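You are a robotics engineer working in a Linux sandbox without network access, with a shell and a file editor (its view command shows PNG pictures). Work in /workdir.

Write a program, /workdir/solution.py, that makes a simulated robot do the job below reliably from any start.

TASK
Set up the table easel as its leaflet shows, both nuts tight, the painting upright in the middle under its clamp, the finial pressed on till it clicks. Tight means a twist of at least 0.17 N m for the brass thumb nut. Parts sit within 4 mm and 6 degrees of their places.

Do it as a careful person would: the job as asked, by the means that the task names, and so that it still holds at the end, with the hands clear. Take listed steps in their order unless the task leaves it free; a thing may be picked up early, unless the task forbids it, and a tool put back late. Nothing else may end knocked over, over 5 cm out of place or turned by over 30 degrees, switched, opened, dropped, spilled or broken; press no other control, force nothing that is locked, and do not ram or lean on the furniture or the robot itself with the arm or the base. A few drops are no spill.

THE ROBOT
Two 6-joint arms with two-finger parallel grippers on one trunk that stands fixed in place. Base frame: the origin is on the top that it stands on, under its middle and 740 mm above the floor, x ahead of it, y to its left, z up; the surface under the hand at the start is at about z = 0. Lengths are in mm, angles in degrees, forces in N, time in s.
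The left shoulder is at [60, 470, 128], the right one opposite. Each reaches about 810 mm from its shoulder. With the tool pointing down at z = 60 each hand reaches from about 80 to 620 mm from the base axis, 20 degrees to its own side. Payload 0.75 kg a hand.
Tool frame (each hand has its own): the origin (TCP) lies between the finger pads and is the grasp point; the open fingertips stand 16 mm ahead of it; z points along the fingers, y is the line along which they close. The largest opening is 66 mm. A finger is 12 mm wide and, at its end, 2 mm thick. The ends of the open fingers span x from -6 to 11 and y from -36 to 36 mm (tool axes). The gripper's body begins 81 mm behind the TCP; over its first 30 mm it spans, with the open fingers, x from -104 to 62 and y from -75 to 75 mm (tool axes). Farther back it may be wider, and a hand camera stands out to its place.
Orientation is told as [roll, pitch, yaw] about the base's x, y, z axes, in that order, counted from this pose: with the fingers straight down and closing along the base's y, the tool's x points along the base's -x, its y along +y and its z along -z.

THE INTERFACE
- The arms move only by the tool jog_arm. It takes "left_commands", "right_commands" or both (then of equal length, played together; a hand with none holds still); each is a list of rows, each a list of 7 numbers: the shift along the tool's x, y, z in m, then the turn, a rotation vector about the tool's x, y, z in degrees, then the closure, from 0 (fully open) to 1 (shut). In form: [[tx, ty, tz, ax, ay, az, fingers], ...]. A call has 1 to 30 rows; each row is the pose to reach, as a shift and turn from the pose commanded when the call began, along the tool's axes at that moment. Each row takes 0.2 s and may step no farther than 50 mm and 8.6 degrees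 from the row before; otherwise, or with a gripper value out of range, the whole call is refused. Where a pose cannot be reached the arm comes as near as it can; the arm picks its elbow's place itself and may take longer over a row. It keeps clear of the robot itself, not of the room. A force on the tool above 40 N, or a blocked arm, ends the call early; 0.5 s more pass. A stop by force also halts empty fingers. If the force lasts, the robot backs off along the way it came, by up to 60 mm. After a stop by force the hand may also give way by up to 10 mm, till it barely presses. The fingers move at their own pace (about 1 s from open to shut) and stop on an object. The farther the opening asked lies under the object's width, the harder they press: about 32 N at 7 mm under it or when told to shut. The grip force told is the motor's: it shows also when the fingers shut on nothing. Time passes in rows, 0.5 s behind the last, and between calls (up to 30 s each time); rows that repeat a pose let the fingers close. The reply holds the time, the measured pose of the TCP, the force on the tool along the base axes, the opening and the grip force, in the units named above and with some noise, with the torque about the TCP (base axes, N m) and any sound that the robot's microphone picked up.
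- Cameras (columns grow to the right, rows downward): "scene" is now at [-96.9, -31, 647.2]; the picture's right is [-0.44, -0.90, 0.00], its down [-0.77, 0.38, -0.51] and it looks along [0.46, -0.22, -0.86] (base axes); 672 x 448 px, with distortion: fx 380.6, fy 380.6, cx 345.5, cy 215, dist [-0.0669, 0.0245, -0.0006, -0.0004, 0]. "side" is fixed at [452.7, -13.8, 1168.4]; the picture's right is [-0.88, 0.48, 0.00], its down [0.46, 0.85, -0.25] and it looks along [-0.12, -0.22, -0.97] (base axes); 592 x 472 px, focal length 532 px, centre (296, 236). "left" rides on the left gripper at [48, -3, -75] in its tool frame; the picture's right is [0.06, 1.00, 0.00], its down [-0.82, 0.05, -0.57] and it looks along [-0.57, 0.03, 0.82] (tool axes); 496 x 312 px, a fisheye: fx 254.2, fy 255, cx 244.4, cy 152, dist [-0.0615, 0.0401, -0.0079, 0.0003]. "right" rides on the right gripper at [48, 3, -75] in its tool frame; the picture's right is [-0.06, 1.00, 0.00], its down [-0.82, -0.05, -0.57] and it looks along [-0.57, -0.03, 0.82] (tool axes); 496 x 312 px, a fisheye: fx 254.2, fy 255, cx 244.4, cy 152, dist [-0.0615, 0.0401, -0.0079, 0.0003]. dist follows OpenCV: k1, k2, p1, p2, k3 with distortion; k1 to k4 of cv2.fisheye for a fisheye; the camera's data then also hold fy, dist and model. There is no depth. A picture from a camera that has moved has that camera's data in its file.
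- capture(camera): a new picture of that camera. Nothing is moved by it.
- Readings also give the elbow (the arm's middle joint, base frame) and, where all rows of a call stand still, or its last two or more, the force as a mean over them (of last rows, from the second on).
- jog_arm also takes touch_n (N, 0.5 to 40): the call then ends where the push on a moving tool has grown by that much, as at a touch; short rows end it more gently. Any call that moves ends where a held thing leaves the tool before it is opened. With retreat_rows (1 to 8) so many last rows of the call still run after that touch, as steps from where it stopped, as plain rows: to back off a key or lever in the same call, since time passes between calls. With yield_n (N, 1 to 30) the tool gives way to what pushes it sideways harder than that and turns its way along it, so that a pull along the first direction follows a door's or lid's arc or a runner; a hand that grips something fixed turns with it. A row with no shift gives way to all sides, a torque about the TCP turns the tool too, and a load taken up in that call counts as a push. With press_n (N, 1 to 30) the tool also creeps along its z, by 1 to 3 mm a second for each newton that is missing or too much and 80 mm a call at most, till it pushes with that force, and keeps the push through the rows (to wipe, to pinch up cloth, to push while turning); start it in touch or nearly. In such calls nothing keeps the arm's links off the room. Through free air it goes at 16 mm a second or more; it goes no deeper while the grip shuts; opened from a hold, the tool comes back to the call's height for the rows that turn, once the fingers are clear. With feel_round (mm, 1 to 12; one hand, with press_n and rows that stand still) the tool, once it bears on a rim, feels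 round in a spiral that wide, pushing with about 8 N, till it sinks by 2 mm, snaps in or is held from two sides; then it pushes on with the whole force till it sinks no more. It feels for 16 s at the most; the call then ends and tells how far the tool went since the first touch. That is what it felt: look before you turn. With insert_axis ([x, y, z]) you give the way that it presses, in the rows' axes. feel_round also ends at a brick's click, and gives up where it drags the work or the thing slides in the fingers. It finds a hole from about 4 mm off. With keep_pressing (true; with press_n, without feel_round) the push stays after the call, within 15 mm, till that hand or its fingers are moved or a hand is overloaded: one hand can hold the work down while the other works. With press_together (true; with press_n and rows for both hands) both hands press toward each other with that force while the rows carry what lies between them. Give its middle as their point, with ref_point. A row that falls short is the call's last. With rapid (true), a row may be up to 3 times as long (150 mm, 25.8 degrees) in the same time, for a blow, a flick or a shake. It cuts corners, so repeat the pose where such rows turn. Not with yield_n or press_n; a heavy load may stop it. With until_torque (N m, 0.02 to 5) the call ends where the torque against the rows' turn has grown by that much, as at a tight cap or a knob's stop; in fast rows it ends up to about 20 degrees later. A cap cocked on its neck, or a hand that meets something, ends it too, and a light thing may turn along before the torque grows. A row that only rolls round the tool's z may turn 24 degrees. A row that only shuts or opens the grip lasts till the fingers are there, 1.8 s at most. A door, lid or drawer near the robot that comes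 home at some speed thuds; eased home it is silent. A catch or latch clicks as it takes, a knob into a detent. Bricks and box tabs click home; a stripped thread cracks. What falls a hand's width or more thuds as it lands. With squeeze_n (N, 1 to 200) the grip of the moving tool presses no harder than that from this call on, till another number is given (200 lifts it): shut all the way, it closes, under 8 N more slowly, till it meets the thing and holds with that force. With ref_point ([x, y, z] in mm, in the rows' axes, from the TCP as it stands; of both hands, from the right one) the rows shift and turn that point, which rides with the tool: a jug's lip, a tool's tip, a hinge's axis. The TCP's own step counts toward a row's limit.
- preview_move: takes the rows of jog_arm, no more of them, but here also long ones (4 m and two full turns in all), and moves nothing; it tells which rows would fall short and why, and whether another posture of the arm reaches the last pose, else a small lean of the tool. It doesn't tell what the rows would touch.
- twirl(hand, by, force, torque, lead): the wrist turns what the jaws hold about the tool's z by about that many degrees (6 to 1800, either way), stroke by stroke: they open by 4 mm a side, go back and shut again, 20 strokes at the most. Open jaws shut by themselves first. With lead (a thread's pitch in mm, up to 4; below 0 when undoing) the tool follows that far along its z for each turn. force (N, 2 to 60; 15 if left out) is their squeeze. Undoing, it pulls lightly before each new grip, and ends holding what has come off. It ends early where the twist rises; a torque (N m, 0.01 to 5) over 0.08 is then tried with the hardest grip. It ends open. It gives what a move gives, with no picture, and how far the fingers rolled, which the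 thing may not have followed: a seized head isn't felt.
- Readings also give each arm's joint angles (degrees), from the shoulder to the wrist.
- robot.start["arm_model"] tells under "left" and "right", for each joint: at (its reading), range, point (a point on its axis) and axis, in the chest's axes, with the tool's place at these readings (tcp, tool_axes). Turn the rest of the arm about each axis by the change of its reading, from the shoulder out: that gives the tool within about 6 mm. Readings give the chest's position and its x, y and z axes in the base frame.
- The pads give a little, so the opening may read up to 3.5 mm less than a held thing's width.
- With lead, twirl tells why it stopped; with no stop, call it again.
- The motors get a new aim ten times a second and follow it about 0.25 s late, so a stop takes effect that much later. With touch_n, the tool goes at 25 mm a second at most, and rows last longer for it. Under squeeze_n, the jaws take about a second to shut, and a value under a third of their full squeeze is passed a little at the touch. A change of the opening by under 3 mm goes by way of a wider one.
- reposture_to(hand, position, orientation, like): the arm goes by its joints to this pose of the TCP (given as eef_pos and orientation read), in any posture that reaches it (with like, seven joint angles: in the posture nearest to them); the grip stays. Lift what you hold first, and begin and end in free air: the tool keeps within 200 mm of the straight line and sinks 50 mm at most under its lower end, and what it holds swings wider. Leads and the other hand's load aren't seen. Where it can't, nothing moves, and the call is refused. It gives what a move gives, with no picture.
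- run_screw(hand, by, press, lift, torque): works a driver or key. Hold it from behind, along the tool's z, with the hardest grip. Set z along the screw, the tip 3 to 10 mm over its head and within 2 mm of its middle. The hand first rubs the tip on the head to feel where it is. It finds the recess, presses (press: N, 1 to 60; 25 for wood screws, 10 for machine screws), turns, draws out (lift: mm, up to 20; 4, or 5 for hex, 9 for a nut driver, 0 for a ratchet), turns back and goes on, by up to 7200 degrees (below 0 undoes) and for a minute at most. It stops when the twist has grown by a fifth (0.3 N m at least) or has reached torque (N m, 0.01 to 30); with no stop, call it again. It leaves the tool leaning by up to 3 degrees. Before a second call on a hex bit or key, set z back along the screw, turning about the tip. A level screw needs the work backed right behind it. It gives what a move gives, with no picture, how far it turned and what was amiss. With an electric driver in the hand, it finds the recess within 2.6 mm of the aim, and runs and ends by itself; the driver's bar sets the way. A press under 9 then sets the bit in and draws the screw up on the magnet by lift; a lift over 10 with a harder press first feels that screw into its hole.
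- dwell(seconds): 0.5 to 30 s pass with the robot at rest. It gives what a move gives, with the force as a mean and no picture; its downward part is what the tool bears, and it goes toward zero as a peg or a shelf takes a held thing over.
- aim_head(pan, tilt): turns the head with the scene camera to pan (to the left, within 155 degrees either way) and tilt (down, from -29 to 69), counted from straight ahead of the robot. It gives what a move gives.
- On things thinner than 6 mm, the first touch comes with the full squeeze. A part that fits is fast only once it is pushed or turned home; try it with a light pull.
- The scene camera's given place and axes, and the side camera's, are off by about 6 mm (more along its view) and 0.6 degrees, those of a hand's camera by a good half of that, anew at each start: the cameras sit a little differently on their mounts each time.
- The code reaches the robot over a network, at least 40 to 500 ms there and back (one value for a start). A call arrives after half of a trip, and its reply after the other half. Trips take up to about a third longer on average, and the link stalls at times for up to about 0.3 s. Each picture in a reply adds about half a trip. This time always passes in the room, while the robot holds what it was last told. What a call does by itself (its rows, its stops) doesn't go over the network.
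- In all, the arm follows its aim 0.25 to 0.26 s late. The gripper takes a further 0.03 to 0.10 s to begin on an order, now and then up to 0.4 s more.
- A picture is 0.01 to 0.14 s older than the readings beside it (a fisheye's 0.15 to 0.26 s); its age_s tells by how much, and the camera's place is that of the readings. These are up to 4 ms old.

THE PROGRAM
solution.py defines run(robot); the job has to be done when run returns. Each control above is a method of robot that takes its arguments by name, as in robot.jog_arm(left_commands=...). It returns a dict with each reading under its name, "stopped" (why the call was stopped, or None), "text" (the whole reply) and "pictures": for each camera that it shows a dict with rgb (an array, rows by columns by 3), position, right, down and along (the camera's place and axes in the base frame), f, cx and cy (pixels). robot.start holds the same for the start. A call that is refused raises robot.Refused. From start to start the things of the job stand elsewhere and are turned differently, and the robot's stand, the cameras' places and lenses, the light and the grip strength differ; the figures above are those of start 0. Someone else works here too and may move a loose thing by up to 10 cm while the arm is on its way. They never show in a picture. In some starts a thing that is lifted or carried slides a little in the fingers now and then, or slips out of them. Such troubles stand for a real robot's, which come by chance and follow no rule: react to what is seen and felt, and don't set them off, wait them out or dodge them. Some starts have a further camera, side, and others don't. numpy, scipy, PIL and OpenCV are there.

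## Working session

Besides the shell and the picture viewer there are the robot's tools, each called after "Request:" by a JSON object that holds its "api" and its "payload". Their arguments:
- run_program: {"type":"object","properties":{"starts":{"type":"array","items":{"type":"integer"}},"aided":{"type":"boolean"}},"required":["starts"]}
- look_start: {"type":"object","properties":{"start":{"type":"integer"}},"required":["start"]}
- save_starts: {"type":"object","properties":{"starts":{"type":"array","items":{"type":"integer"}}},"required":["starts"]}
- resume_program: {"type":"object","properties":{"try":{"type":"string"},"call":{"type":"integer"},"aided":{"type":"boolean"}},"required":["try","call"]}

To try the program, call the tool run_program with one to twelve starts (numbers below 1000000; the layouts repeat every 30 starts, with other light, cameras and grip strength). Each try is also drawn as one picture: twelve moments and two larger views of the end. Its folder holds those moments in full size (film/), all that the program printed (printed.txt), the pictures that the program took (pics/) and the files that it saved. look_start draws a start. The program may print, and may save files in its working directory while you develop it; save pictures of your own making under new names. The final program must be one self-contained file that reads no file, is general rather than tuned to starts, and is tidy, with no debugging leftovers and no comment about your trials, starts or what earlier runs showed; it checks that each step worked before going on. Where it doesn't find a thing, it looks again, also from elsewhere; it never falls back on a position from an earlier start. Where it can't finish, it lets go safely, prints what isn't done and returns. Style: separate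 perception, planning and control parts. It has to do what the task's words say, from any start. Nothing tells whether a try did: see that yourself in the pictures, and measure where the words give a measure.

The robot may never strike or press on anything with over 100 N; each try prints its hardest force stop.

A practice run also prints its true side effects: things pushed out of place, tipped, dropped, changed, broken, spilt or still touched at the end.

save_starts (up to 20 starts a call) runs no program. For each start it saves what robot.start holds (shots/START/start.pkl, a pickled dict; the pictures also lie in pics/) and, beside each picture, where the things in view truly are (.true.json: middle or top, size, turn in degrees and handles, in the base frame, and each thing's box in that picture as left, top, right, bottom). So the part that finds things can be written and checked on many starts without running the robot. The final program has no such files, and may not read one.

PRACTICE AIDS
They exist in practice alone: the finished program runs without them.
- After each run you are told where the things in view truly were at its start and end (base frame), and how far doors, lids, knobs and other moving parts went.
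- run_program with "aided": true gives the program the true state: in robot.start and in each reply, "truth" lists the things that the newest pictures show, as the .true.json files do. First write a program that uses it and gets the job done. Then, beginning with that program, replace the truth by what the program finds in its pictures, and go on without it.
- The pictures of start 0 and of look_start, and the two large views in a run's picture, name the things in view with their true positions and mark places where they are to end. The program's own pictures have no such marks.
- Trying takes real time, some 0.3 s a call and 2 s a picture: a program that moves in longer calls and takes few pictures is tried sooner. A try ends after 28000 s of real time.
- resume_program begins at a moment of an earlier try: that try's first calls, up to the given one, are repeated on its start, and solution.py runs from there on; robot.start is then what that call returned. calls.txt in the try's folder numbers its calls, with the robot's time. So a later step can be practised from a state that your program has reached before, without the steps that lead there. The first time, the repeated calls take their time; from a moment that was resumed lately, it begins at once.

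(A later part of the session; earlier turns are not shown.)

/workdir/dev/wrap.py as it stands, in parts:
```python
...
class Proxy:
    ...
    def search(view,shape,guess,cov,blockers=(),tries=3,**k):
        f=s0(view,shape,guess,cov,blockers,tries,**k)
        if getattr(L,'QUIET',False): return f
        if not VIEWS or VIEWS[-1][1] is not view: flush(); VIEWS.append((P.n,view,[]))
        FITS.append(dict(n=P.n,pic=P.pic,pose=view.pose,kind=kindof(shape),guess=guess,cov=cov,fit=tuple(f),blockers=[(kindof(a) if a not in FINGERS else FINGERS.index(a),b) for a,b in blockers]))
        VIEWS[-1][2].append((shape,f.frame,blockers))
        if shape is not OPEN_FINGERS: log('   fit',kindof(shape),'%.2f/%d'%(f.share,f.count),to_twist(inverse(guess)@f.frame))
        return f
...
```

View /workdir/v/a.png

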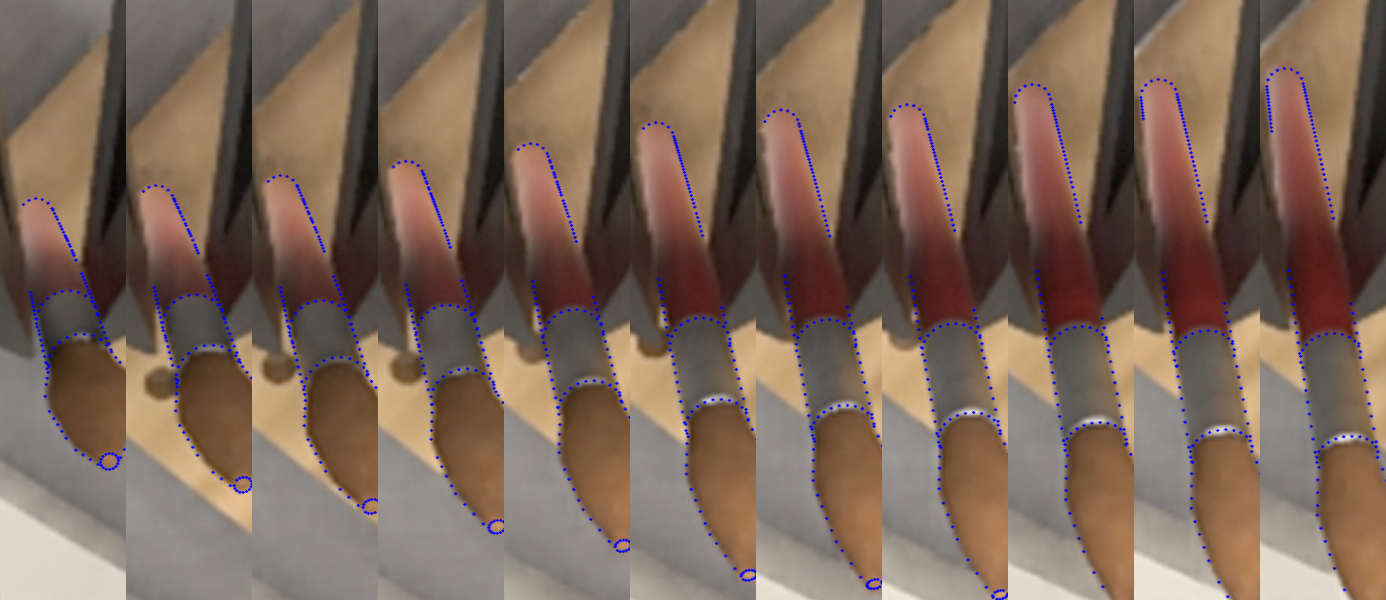

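```bash
cd /workdir && cat > /tmp/v.py <<'EOF'
import glob,re,numpy as np,collections
R=collections.defaultdict(list)
for f in glob.glob('runs/047_*/log.txt')+glob.glob('runs/043_*/log.txt')+glob.glob('runs/035_*/log.txt'):
    st=None
    for l in open(f):
        if 'STEP' in l: st=l.split()[-1]
        m=re.search(r'push (-4\.0|-6\.5) -> \[(.*?)\] F \[(.*?)\]',l)
        if m and st: R[m[1]].append((st,float(m[2].split()[2]),float(m[3].split()[2])))
for k,v in R.items():
    a=np.array([x[1:] for x in v]); zs=[-12,-6,-4.5,-3.5,-2.5,-1.8,-1,-.5,0,.5,1,2,9]; fs=[-20,-2,1,3,5,7,10,14,50]
    H=np.histogram2d(a[:,0],a[:,1],[zs,fs])[0].astype(int); print(k,'F<',fs[1:])
    for z,h in zip(zs[1:],H): print('  z<%5.1f'%z,' '.join('%3d'%x for x in h))
EOF
python3 /tmp/v.py; awk '/STEP 5/{f=1} /STEP 6/{f=0} f' runs/047_start139/log.txt | grep "push -\|SETB\|picked\|brought\|SEATED\|work\|SLIP\|rub" | cut -c1-120 | sed 's/  */ /g; s/ [0-9]*s\]/]/; s/push //; s/-> //' | tr '\n' ';'
```

```text
-4.0 F< [-2, 1, 3, 5, 7, 10, 14, 50]
  z< -6.0   0  16   5   0   0   0   0   0
  z< -4.5   3  84  40   3   0   0   0   0
  z< -3.5   3  76  54   4   0   0   0   0
  z< -2.5   4  55  32   4   5   3   0   0
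  z< -1.8   1  11  21   5   2   4   0   1
  z< -1.0   0   9  16  10   4   4   6   0
  z< -0.5   0   5  14  20   6   7   9   1
  z<  0.0   0   4  15  14   7   3   2   1
  z<  0.5   0   6  18   9   9   6   1   3
  z<  1.0   0   0   6   4   9   0   1   2
  z<  2.0   0   2   0  10  10   4   0   2
  z<  9.0   0   0   1   1   4  11   9   4
-6.5 F< [-2, 1, 3, 5, 7, 10, 14, 50]
  z< -6.0   5 170  71  11   1   3   1   2
  z< -4.5   3  43  44  18  11   3   3   1
  z< -3.5   0   7   4   5   1   1   1   0
  z< -2.5   1   4   8   4   1   1   8   0
  z< -1.8   0   0   0   0   0   1   0   2
  z< -1.0   0   0   0   0   0   0   1   0
  z< -0.5   0   0   0   0   0   0   0   0
  z<  0.0   0   0   0   0   0   0   0   0
  z<  0.5   0   0   0   0   0   0   0   0
  z<  1.0   0   0   0   0   0   0   0   0
  z<  2.0   0   0   0   0   0   0   0   0
  z<  9.0   0   0   0   0   0   0   0   0
[192] work head rail [317. -12. -0.] right cost 1.24 tilt 0 w 26.6 open 44.6 ;[194] work head rail [317. -12. -0.] right cost 0.48 tilt 0 w 26.6 open 44.6 ;[200] picked 25.8 q [ 61. 41. 67. -0. 72. -33.];[205] brought; release 0.0 q [ 35. 13. 79. 7. 97. -49.];[209] -4.0 [ 0.8 -0.4 0.3] F [ 0. -2. 2.];[210] rub [-0.1 -0.5 1.6] F [5. 2. 4.];[211] -4.0 [-0.8 0.2 -2.1] F [-2. -2. -1.];[212] -6.5 [ 0.6 -0.3 -5.8] F [-2. -0. -1.];[217] -4.0 [ 0.1 -0.5 -0.1] F [ 1. -0. 5.];[218] rub [ 0.2 -1. -0.4] F [5. 3. 2.];[219] -4.0 [ 0.6 -0.5 -4.9] F [4. 4. 1.];[220] -6.5 [-0. -0. -7.3] F [-2. -1. -1.];[225] -4.0 [ 0.3 -0.6 -0.1] F [-0. -0. 1.];[226] rub [-0.8 0.1 0.9] F [ 1. 1. -0.];[227] -4.0 [-0.1 0.2 -2.7] F [-2. -1. -1.];[228] -6.5 [ 0. -0.3 -3.4] F [-1. -2. 2.];[229] SLIPPED [ 0.7 -0.2 -0.8 0.6 -12.6 -0. ];[233] -4.0 [ 1. -0.5 -6.5] F [-0. 0. -0.];[234] -6.5 [ 0.7 -0.4 -9.1] F [-2. -1. -1.];[239] -4.0 [-1.6 1. 1. ] F [3.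 2. 6.];[240] rub [-0.4 -0.6 0.5] F [3. 2. 0.];[241] -4.0 [ 0.6 0.4 -3.7] F [-1. -0. 0.];[242] -6.5 [-0.3 0.2 -5.7] F [3. 3. 1.];[248] -4.0 [-1.6 0.9 0.6] F [5. 4. 5.];[249] rub [-1.5 -0.2 1.1] F [5. 3. 5.];[250] -4.0 [-0.7 0.5 -2.8] F [-2. -2. -0.];[251] -6.5 [-1.5 0.3 -3. ] F [2. 1. 4.];[252] SLIPPED [-0.4 0.1 0.2 -0.1 9.6 0.2];[256] -4.0 [-2.2 0.6 0.5] F [3. 3. 5.];[257] rub [-1.2 0.3 1.8] F [3. 2. 2.];[258] -4.0 [-0.6 -0.3 -2.5] F [-0. -1. 1.];[259] -6.5 [-1.7 0.4 -2.8] F [3. 2. 3.];[264] -4.0 [-1.2 0.4 0.6] F [1. 0. 2.];[265] rub [-1.1 -0.4 1.1] F [3. 2. 0.];[266] -4.0 [-0.5 0.3 -3.2] F [-2. -3. -3.];[267] -6.5 [-1.6 0.6 -3.3] F [2. 2. 4.];[273] -4.0 [-1.7 1.5 1.1] F [2. 2. 4.];[274] rub [-1.2 0.6 0.8] F [ 1. 1. -0.];[275] -4.0 [-0.3 0.1 -3.3] F [-0. -1. 2.];[276] -6.5 [-1.5 -0.2 -3. ] F [4. 2. 5.];[277] SLIPPED [-0.4 0.1 -0.9 0.2 13.9 0.4];[282] -4.0 [-1.4 0.5 -3.2] F [3. 2. 1.];[283] -6.5 [-0.6 0.6 -5.6] F [3. 2. 1.];[287] -2.5 [ 0.3 -0.5 0.2] F [ 2. 1. 10.];[292] SEATED 0.03 -0.71 0.06;
```

```bash
cd /workdir && grep -A3 -E "^\[(213|221|229|252|277) " runs/047_start139/log.txt | grep -E "^\[(213|221|229|252|277) .*rail" | cut -c1-100; python3 dev/dx.py 2 0.65 047_start139:221 047_start139:229 047_start139:252 047_start139:277
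```

```text
[213 417s]    fit head rail 0.82/153 [ 0.2 -0.1  0.3 -0.3 -3.4 -0. ]
[213 417s]    fit head rail 0.83/154 [ 0.5  0.   0.1  0.2 -3.6 -0. ]
[213 417s]    fit head rail 0.83/155 [ 0.  -0.1  6.7  0.2 -3.7 -0. ]
[221 433s]    fit head rail 0.86/162 [ 1.1 -0.   0.3 -0.2 -8.7 -0.1]
[221 433s]    fit head rail 0.86/161 [ 0.8  0.1 -0.  -0.2 -5.4 -0.2]
[221 433s]    fit head rail 0.84/158 [ 0.2  0.1  6.6 -0.1 -5.5 -0.2]
[229 449s]    fit head rail 0.40/73 [ 0.4 -0.2  0.2  0.3 -3.9 -1.5]
[229 449s]    fit head rail 0.76/144 [ 0.4 -0.2  0.4 -0.4 -4.1  0. ]
[229 449s]    fit head rail 0.76/142 [-0.  -0.2  6.8 -0.5 -4.4 -0. ]
[252 492s]    fit head rail 0.43/81 [ 0.2  0.2 -0.   0.1  1.   1. ]
[252 492s]    fit head rail 0.84/157 [-0.4 -0.2  0.2 -0.6  4.4  0.1]
[252 492s]    fit head rail 0.85/158 [-0.4 -0.2  6.9 -0.6  4.3  0.1]
[277 540s]    fit head rail 0.49/90 [-0.6 -0.1 -0.1 -0.2  7.   1.3]
[277 540s]    fit head rail 0.88/163 [-0.7  0.1  0.6  0.   5.1 -0.3]
[277 540s]    fit head rail 0.88/165 [-0.6 -0.   7.4  0.   5.1 -0.3]
```

View /workdir/v/a.png

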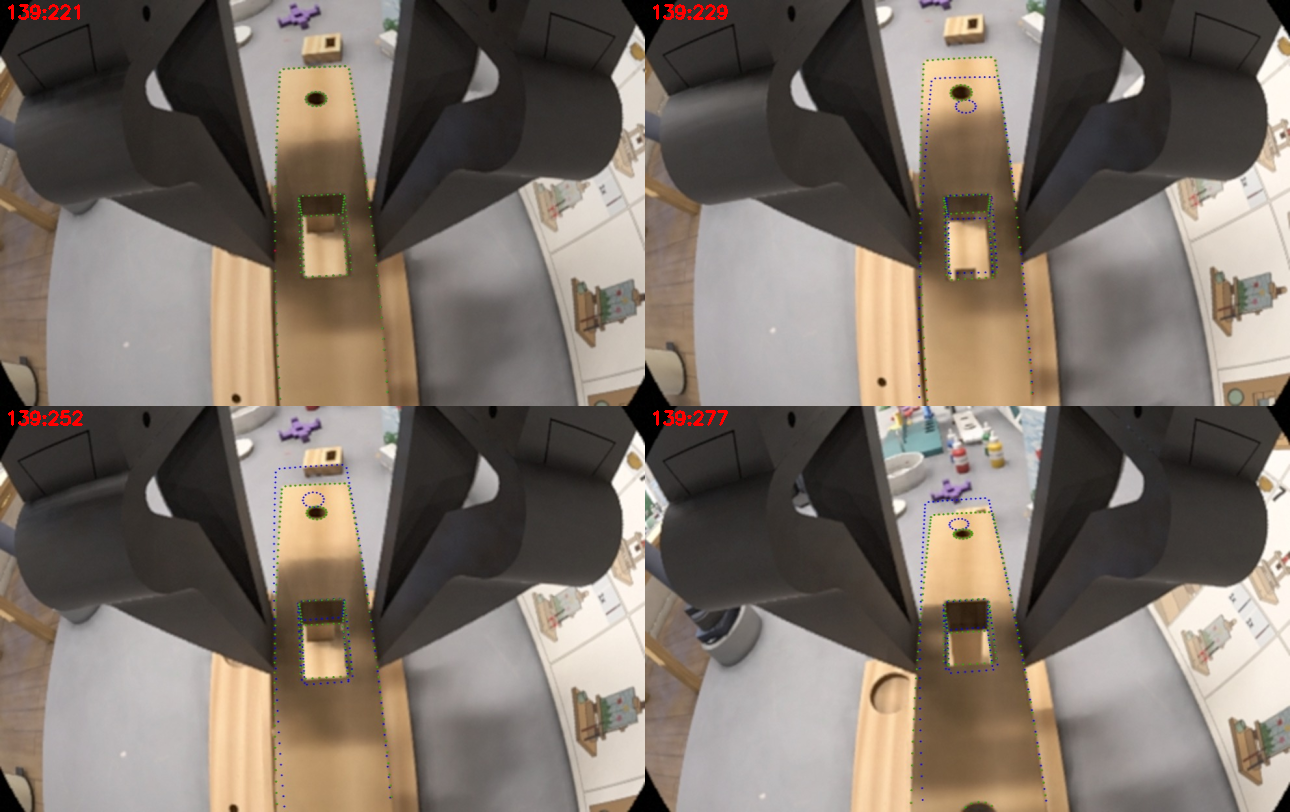

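```bash
cd /workdir && f(){ awk -v a=$2 -v b=$3 '{n=substr($1,2)+0} n>=a&&n<=b' runs/047_start$1/log.txt | grep -v "$4" | sed 's/  */ /g; s/ [0-9]*s\]/]/; s/right hand out of reach, approached as far as the arm can//; s/the arm would meet the robot.s//' | cut -c1-130; echo; }; f 125 296 372 "fit \|confirm .* True\|find"; f 125 450 475 "fit \|find"; f 146 500 516 "fit "; f 146 583 597 "find"
```

```text
[300] SEATED -0.09 0.02 0.3
[300] == checkpoint 7
[300] STEP 7 right nut
[300] work nut [ 184. -474. -0.] right cost 7.13 tilt 30 w 23.5 open 41.5 
[302] work nut [ 184. -474. -0.] right cost 6.54 tilt 30 w 23.5 open 41.5 
[306] reply jog_arm : row 4 (row 4:  body; short by 5.0 mm and 0.0 degrees)
[307] reply jog_arm : row 1 (row 1:  body; short by 5.0 mm and 1.0 degrees)
[308] reply jog_arm : row 2 (row 2:  body; short by 4.0 mm and 1.0 degrees)
[309] reply jog_arm : row 1 (row 1:  body; short by 3.0 mm and 1.0 degrees)
[310] reply jog_arm : row 1 (row 1:  body; short by 3.0 mm and 1.0 degrees)
[311] reply jog_arm : row 1 (row 1:  body; short by 4.0 mm and 1.0 degrees)
[312] reply jog_arm : row 1 (row 1:  body; short by 4.0 mm and 1.0 degrees)
[313] SETBACK the fingers didn't get down to the nut
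[315] work red brush [ 228. -404. 6.] right cost 11.64 tilt 0 w 7.6 open 25.6 relay [ 379. -411. 6.]
[317] work red brush [ 230. -404. 6.] right cost 11.35 tilt 0 w 7.6 open 25.6 relay [ 379. -411. 6.]
[327] picked 6.6 q [ 21. -27. 144. -0. 64. 31.]
[338] push 19.37 -> [ 0.4 2.1 22.7] F [-2. 2. 9.]
[339] push 10.37 -> [ 1.7 7.1 19.4] F [-2. 3. 17.]
[341] SLIPPED [-2.7 -0.3 -3.9 0.3 10.5 -0. ]
[342] push 19.42 -> [ 1.5 1.3 24. ] F [ 0. 0. -0.]
[343] push 26.98 -> [ 0.3 4.3 29.8] F [ 0. -0. -0.]
[345] push 20.76 -> [ 0.9 -0.3 23.5] F [1. 1. 2.]
[347] push 1.32 -> [-1.1 -4.1 0.1] F [-2. -2. 0.]
[348] push -1.5 -> [-0.4 5.6 2.2] F [0. 0. 0.]
[352] work nut [ 183. -474. -0.] right cost 16.09 tilt 20 w 23.5 open 41.5 relay [180. -30. 0.]
[355] work nut [ 184. -475. -1.] right cost 8.53 tilt 22 w 23.5 open 41.5 
[364] picked 22.6 q [ -1. -9. 148. -1. 62. -1.]
[366] SETBACK no free way was found
[367] SETBACK no free way was found
[368] SETBACK no free way was found
[372] brought; release 0.0 q [ 23. -8. 106. 24. 85. 107.]

[450] twist 0.15 -60.11
[451] twist 0.25 -57.53
[452] twist 0.36 -55.02
[453] twist 0.40 -51.74
[454] twist -0.09 -51.91
[458] SETBACK the arm fell short
[460] SETBACK the arm fell short
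[462] SETBACK the arm fell short
[465] SEATED -0.34 -0.93 1.02
[465] == checkpoint 8
[465] STEP 8 mast
[465] work mast [ 440. -409. 7.] right cost 3.73 tilt 14 w 12 open 30.0 
[467] confirm mast True colour 1.00 [ 440. -409.] -91
[467] work mast [ 440. -409. 7.] right cost 3.2 tilt 14 w 12 open 30.0 
[469] confirm mast True colour 1.00 [ 439. -409.] -93

[503] SEATED 0.5 1.02 0.55
[503] == checkpoint 9
[503] STEP 9 painting
[503] work painting [458. -11. 8.] right cost 4.86 tilt -20 w 14 open 32.0 
[505] confirm painting True colour 0.00 [462. -13.] -92
[505] work painting [462. -13. 8.] right cost 3.53 tilt -20 w 14 open 32.0 
[507] confirm painting True colour 0.00 [462. -13.] -92
[510] SETBACK the fingers didn't get down to the painting
[512] confirm stand True colour 0.15 [457. -11.] -92
[512] work painting [461. -13. 8.] right cost 6.6 tilt -12 w 14 open 32.0 
[514] confirm painting True colour 0.00 [462. -12.] -92
[514] work painting [462. -12. 8.] right cost 5.82 tilt -12 w 14 open 32.0 
[516] confirm painting True colour 0.00 [462. -12.] -92

[584] work clamp [240. 0. 0.] right cost 2.5 tilt -15 w 40 open 58.0 
[587] fit clamp 0.86/169 [ 0.6 3.2 -0.7 -0. 0. 0. ]
[587] confirm clamp True colour 0.90 [243. -1.] -90
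[587] work clamp [243. -1. -1.] right cost 2.38 tilt -15 w 40 open 58.0 
[589] fit clamp 0.00/0 [ 0. 0. 0. 0. -0. -0.]
[589] confirm clamp False colour 0.00 [243. -1.] -90
[589] SETBACK the clamp isn't where it was seen
[591] work clamp [264. 55. -0.] right cost 3.05 tilt -15 w 40 open 58.0 
[593] fit clamp 0.86/170 [-0.1 0.1 -0.7 -0. -0. -0.6]
[593] fit clamp 0.37/74 [-4.5 4.9 -0.2 -0. -0. -0.7]
[593] fit clamp 0.64/128 [ 0.1 0. -0.4 -0. 0. -0.6]
[593] fit clamp 0.42/85 [ 4.5 4.5 -0.3 -0. 0. -0.5]
[593] confirm clamp True colour 0.90 [264. 55.] -92
[593] work clamp [264. 55. -1.] right cost 2.52 tilt -15 w 40 open 58.0 
[595] fit clamp 0.85/155 [-0.1 0.4 -0.4 0.1 0. -0. ]
[595] confirm clamp True colour 0.89 [265. 55.] -92
```

```bash
cd /workdir; wc -l src/*.py; cat solution.py | head -30; ls runs | tail -12; cat /tmp/patch1.py
```

```text
    11 src/p00_head.py
   315 src/p10_geometry.py
   123 src/p15_robot.py
   143 src/p20_parts.py
   273 src/p30_vision.py
   177 src/p32_find.py
    64 src/p35_calib.py
   193 src/p37_room.py
   354 src/p40_plan.py
   214 src/p50_arm.py
   159 src/p55_scout.py
   298 src/p60_fitter.py
   117 src/p70_job.py
  2441 total
import sys; sys.path.insert(0,'/workdir/dev')
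import wrap as W
from lib import *
def run(robot):
    W.install(); W.steps(W.begin(robot),-1,15)
044_start125
045_start125
046_start1
046_start2
047_start121
047_start124
047_start125
047_start129
047_start138
047_start139
047_start146
047_start147
import re
def sub(f,old,new):
    p=f'/workdir/src/{f}'; s=open(p).read()
    assert s.count(old)==1,(f,old[:60],s.count(old))
    open(p,'w').write(s.replace(old,new))
def between(f,a,b,new):
    p=f'/workdir/src/{f}'; s=open(p).read()
    assert s.count(a)==1,(f,a,s.count(a)); i=s.index(a); j=s.index(b,i) if b else len(s)
    open(p,'w').write(s[:i]+new+s[j:])
```

```bash
cd /workdir; cat src/p60_fitter.py
```

```text
# ----------------------------------------------------------------------------
# Control: picking parts up and fitting them
# ----------------------------------------------------------------------------
SEARCH_SPIRAL = [0.42 * np.sqrt(max(count - 1, 0)) * np.array([np.cos(2.4 * count), np.sin(2.4 * count)]) for count in range(24)]
RUB, STROKE = 5.0, (-160, 135)
TIGHT, TIGHT_ENOUGH = 0.22, 0.28
"""Twists (N m) as they are read: the least that a nut has to stand, and the one at which the turning ends."""


class Fitter(Scout):
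    """Handles the parts with the arm in use; place is where the part in question was last."""

    def __init__(self, robot):
        super().__init__(robot)
        self.place = np.zeros(3)

    def fetch(self, step):
        """Gets a part for the step into a hand; on the way, it or another one may have to be put aside."""
        sighted = None
        for _ in range(20):
            plan = choose_work(self.arms, self.room, step)
            if plan is NO_PLAN:
                break
            arm, self.place = self.use(plan.side), plan.thing.frame[:3, 3]
            try:
                if sighted != (arm, plan.thing):
                    arm.set_opening(plan.opening)
                    self.go(arm, Planner(arm, self.room, plan.thing).first_look(plan))
                    self.sight(arm, plan.thing)
                    sighted = arm, plan.thing
                    continue
                above = self.grip(arm, plan)
            except FellShort as setback:
                self.report(setback)
                continue
            arm.move(moved(arm.tool, 8 * unit((above - arm.tool)[:3, 3])), pace=4, is_free=False)
            arm.move(above, pace=8)
            if plan.spot is None:
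                return
            self.set_down(arm, plan.spot)
            sighted = None
        raise Setback("no grasp was found")

    def grip(self, arm, plan):
        """Takes hold of a part; tells the pose above it that the hand came from."""
        thing, in_part = plan.thing, inverse(plan.thing.frame) @ plan.tool
        thing.failed_picks.append(plan.tool)
        arm.set_opening(plan.opening)
        self.go(arm, posture(arm.side, clear_above(thing, plan.tool)))
        self.sight(arm, thing, is_near=True)
        tool = thing.frame @ in_part
        above = clear_above(thing, tool)
        if not arm.may_reach(above, tool):
            raise FellShort("the robot keeps its hand off the %s" % thing.kind.name)
        arm.move(above, moved(tool, 5 * unit((above - tool)[:3, 3])), pace=9)
        if np.linalg.norm(arm.miss(tool)[:3]) < 14:
            arm.settle(tool, tolerance=0.9, pace=4)
        miss = arm.miss(tool)
        if np.hypot(*miss[:2]) > 3 or abs(miss[2]) > 5.5:
            arm.move(above, is_free=False)
            raise Setback("the fingers didn't get down to the %s" % thing.kind.name)
        in_hand, arm.width = inverse(arm.tool) @ thing.frame, plan.grasp.width
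        arm.open_to(0)
        if not arm.has_hold:
            arm.open_to(plan.opening)
            arm.move(above)
            raise Setback("the fingers didn't close on the %s" % thing.kind.name)
        thing.failed_picks.clear()
        thing.holder = thing.step and thing.holder
        arm.hold(thing, shift(y=-apply(in_hand @ in_part, PINCH)[1]) @ in_hand)
        return above

    def let_go(self, arm, clear=HOVER):
        """Opens the fingers and draws them off along the part's z, by so much at least."""
        thing, arm.held = arm.held, None
        start, up = arm.tool, thing.frame[:3, 2]
        arm.set_opening(opening_for(arm.width, RELEASE_PLAY))
        arm.follow([arm.joints] * 3, is_free=False)
        arm.move(moved(start, up * max(clear, clear_height(thing.kind, arm.in_hand))), pace=9)

    def set_down(self, arm, spot):
        """Stands the held part on the table, or in a hole of the rack."""
        thing, step = arm.held, on_table(arm.held.kind, spot)
        like, _ = self.seating(arm, step, spot)
        self.go(arm, posture(arm.side, spot @ shift(z=step.entry + HOVER) @ like @ inverse(arm.in_hand)))
        with contextlib.suppress(Setback):
            self.measure_held(arm, arm.look())
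        arm.settle(spot @ shift(z=step.entry + 8) @ like, arm.in_hand, tolerance=0.8)
        if not self.slide(arm, step, spot @ like, -1.5):
            raise Setback("the %s doesn't come down on the table" % thing.kind.name)
        self.let_go(arm)
        if step.entry:
            thing.frame, thing.holder, thing.is_rough = at_rest(spot), self.room.of_kind(RACK)[0], True
            self.look_down(arm, spot[:3, 3])
        else:
            thing.frame = lying(*thing.frame[:2, 3], yaw_of(thing.frame))

    def measure_held(self, arm, view):
        """Finds how the part really sits in the fingers: about as it was taken, or else it has slipped."""
        def fit_about(frame, doubt, tries):
            others = [thing for thing in self.easel.values() if thing is not arm.held]
            return locate(view, arm.held.kind, frame, carried(doubt, pose(-PINCH) @ inverse(arm.tool) @ frame), others, tries, True)

        firm = fit_about(arm.tool @ arm.as_taken, GRIP, 2)
        down = -Z + arm.tool[2, 1] * arm.tool[:3, 1]
        slipped = max((fit_about(moved(arm.held.frame, sunk * down), SLIP, 4) for sunk in (0, 7)), key=lambda fit: fit.evidence)
        has_slipped = slipped.evidence > firm.evidence + 0.2 * slipped.count + 3
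        fit = slipped if has_slipped else firm
        if fit.share < 0.45:
            raise Setback("the %s wasn't seen in the fingers" % arm.held.kind.name)
        arm.held.frame, arm.in_hand = fit.frame, inverse(arm.tool) @ fit.frame
        if has_slipped:
            arm.as_taken = arm.in_hand

    def measure(self, arm, step, doubt):
        """Measures the held part, the base and the parts that guide the held one in one picture."""
        view = arm.look()
        self.measure_held(arm, view)
        shows_base = self.room.measure_base(view, STEADY) or self.easel["base"].is_rough and self.room.measure_base(view, NUDGED)
        if self.easel["base"].is_rough:
            raise Setback("the easel isn't where it was seen")
        self.room.measure_guides(view, [self.easel[name] for name, _ in step.gates if name != "base"], doubt, shows_base)

    def seating(self, arm, step, seat, is_near=False):
        for slack in (0, -3):
            choice = Planner(arm, self.room, slack=slack).seating(step, seat, arm.in_hand, arm.width, arm.tool if is_near else None)
            if choice.label is not None:
                return choice.label
        raise Setback("the %s can't be seated as it is held" % step.name)

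    def bring(self, arm, step):
        """Takes the held part to just above where it goes on; tells the step for its turn, and the height to let go at."""
        seat = seat_for(step, self.easel)
        like, release = self.seating(arm, step, seat)
        self.go(arm, Planner(arm, self.room).lookout(step, seat @ like, self.easel))
        self.measure(arm, step, PLAY)
        seat = seat_for(step, self.easel)
        like, release = self.seating(arm, step, seat, is_near=True)
        arm.move(*(seat @ shift(z=height) @ like @ inverse(arm.in_hand) for height in (step.entry + HOVER, step.entry + 7)), pace=10)
        return step._replace(place=step.place @ like), release

    def peck(self, arm, step, index, line):
        """Pushes the held part lightly at a gate; tells how far aside of the line it went in, None if it didn't."""
        below, inside = (mouth_frame(step, index, height) for height in (PECK_BELOW, PECK_INSIDE))
        if arm.push(line, PECK_BELOW, below)[2] > -1.8:
            return None
        arm.push(line, PECK_INSIDE, inside)
        self.measure_held(arm, arm.look())
        miss = arm.miss(line, arm.in_hand @ inside)
        return miss[:2] if miss[2] < -3.5 else None

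    def rub(self, arm, step, pressed):
        """From a pose of the tool in which the held part bears on a post, draws it to and fro in a zigzag: the post
        follows only as far as its play goes. Tells whether the step has such a post."""
        if not any(self.easel[name].kind is POST for name, _ in step.gates):
            return False
        base = self.easel["base"].frame
        upright = step.place[0, 3] - (inverse(base) @ pressed @ arm.in_hand)[0, 3]
        ways = np.interp(np.arange(1, 19), (0, 5, 14, 18), (0, upright + RUB, upright - RUB, 0))
        arm.move(*(moved(pressed, base[:3, :3] @ BEAM[:3, :3] @ (way, (-1) ** (count // 2), 0)) for count, way in enumerate(ways)),
                 pressed, pace=5, is_free=False)
        return True

    def pass_gate(self, arm, step, index):
        """Feels the held part into a close fit; tells how far aside of the gate it went in."""
        above, below = (mouth_frame(step, index, height) for height in (PECK_ABOVE, PECK_BELOW))
        for aside in SEARCH_SPIRAL:
            line = gate_frame(step, index, self.easel) @ shift(*aside)
            arm.settle(line @ shift(z=PECK_ABOVE), arm.in_hand @ above, tolerance=0.6, pace=5)
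            miss = self.peck(arm, step, index, line)
            if miss is None and self.rub(arm, step, line @ shift(z=PECK_BELOW) @ inverse(arm.in_hand @ below)):
                miss = self.peck(arm, step, index, line)
            if miss is not None:
                return aside + miss / 2
            arm.push(line, PECK_ABOVE + 1, above, pace=4)
            self.measure(arm, step, PLAY / 9)
        raise Setback("the %s doesn't go in" % step.name)

    def slide(self, arm, step, line, bottom):
        """Slides the held part down a line's z to a height; where it binds, it is rubbed on, or else lifted and tried
        a little aside. Tells whether it got there."""
        for count, aside in enumerate(SEARCH_SPIRAL[1:7]):
            if count:
                arm.push(line, arm.miss(line, arm.in_hand)[2] + 3)
                self.measure_held(arm, arm.look())
            height = aim = arm.miss(line, arm.in_hand)[2]
            while height < aim + 3.5 and aim > bottom:
                aim = max(min(height, aim) - 9, bottom)
                height = arm.push(line @ shift(*aside), aim, pace=3)[2]
                if height > max(aim + 3.5, bottom + 4.5):
                    aim = height - 4.5
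                    if self.rub(arm, step, line @ shift(*aside, aim) @ inverse(arm.in_hand)):
                        height = arm.miss(line, arm.in_hand)[2]
            if height < bottom + 4.5:
                return True
        return False

    def pass_gates(self, arm, step):
        """Takes the held part through its gates; tells the line along which it has gone in."""
        aside = np.zeros(2)
        for index, (_, point) in enumerate(step.gates):
            seat, height = seat_for(step, self.easel), apply(inverse(step.place), point)[2]
            if arm.miss(seat, arm.in_hand)[2] > height + 15 and not self.slide(arm, step, seat @ shift(*aside), height + 8):
                raise Setback("the %s binds on its way down" % step.name)
            aside = self.pass_gate(arm, step, index) / len(step.gates)
        return seat_for(step, self.easel) @ shift(0 if step.kind is PAINTING else aside[0], aside[1])

    def lower(self, arm, step, line, release):
        """Takes the held part, which is through its gates, down to the height to let go at or as far as it goes."""
        if step.kind is PAINTING:
            arm.settle(line @ shift(z=2), arm.in_hand, tolerance=0.7, pace=3)
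        self.slide(arm, step, line @ step.snug, release or -2.5)
        self.measure_held(arm, arm.look())
        miss = arm.miss(line, arm.in_hand)
        deepest_gate = min(apply(inverse(step.place), point)[2] for _, point in step.gates)
        if np.hypot(*miss[:2]) > 9 or miss[2] > deepest_gate - 2.5 or np.hypot(*miss[3:5]) > 8:
            raise Setback("the %s has slid in the fingers instead of going in" % step.name)

    def press_on(self, arm, line):
        """Pushes the held finial down its dowel, a little harder each time, till it clicks."""
        for height in (1, -2, -4, -6, -8, -10):
            if not arm.has_clicked:
                arm.push(line, height)
        if not arm.has_clicked:
            raise Setback("the finial doesn't click")

    def regrip(self, arm, nut):
        """Lets go of a nut on its stud, winds the wrist back and takes the nut anew."""
        arm.held = None
        arm.open_to(opening_for(arm.width, RELEASE_PLAY))
        arm.roll(STROKE[0] - arm.joints[5])
        fit = locate(arm.look(), NUT, nut.frame, spreads(1.5, 1.5, 1.5, 1, 1, 0.1), self.room.others(nut))
        seat = seat_for(nut.step, self.easel)
        if fit.share < 0.4 or np.hypot(*apply(inverse(seat), fit.frame[:3, 3])[:2]) > 7:
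            raise Setback("the nut has left its stud")
        nut.frame = pose(fit.frame[:3, 3], seat)
        upright = turn(np.degrees(np.cross(arm.tool[:3, 2], -seat[:3, 2]))) @ arm.tool[:3, :3]
        arm.settle(pose(apply(nut.frame, 21 * Z), upright), tolerance=0.6, pace=4)
        arm.open_to(0)
        arm.hold(nut, inverse(arm.tool) @ nut.frame)

    def tighten(self, arm):
        """Turns a nut that has begun to bear a little further; tells whether it stood against a firm twist."""
        twists = []
        while len(twists) < 10 and sum(twist > TIGHT_ENOUGH for twist in twists) < 2:
            arm.roll(3)
            twists.append(arm.twist)
        arm.roll(-2)
        return sorted(twists)[-2] > TIGHT

    def screw_on(self, arm):
        """Runs the held nut down its stud, stroke by stroke, till it is tight."""
        nut = arm.held
        for _ in range(20):
            try:
                arm.roll(STROKE[1] - arm.joints[5], until_torque=0.15)
            except Interrupted:
                if arm.has_hold and self.tighten(arm):
                    return
            self.regrip(arm, nut)
        raise Setback("the nut doesn't come tight")

    def fasten(self, arm, line):
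        """Presses the finial on, or screws a nut tight if the wrist can turn it about its own axis."""
        thing = arm.held
        if thing.kind is FINIAL:
            self.press_on(arm, line)
            thing.is_fast = True
        elif thing.kind is NUT and np.hypot(*apply(arm.in_hand, 10 * Z)[:2]) < 2 and angle_between(arm.in_hand[:3, 2], -Z) < 6:
            self.screw_on(arm)
            thing.is_fast = True

    def put_on(self, arm, step):
        """Fits the held part to the easel, and lets go of it."""
        thing, arm.heard = arm.held, ""
        step, release = self.bring(arm, step)
        line = self.pass_gates(arm, step)
        if step.kind not in FASTENERS:
            self.lower(arm, step, line, release)
        self.room.attach(thing, step)
        self.fasten(arm, line)
        self.let_go(arm, step.entry + HOVER - release)

    def reseat(self, arm, thing):
        """Takes a part on the easel anew, and brings it the rest of its way."""
        step, seat = thing.step, seat_for(thing.step, self.easel)
        plan = Planner(arm, self.room, thing, play=RELEASE_PLAY).transfer(thing, step, seat, 0 if thing.kind is NUT else SURE_GRASP)
        if plan is NO_PLAN:
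            raise Setback("no grasp was found")
        self.grip(arm, plan)
        like, release = self.seating(arm, step, seat, is_near=True)
        if step.kind is PAINTING:
            self.measure(arm, step, PLAY / 9)
            self.lower(arm, step, seat_for(step, self.easel), release)
        elif step.kind not in FASTENERS:
            self.slide(arm, step, seat @ like @ step.snug, release or -2.5)
        self.fasten(arm, seat @ like)
        self.let_go(arm)
```

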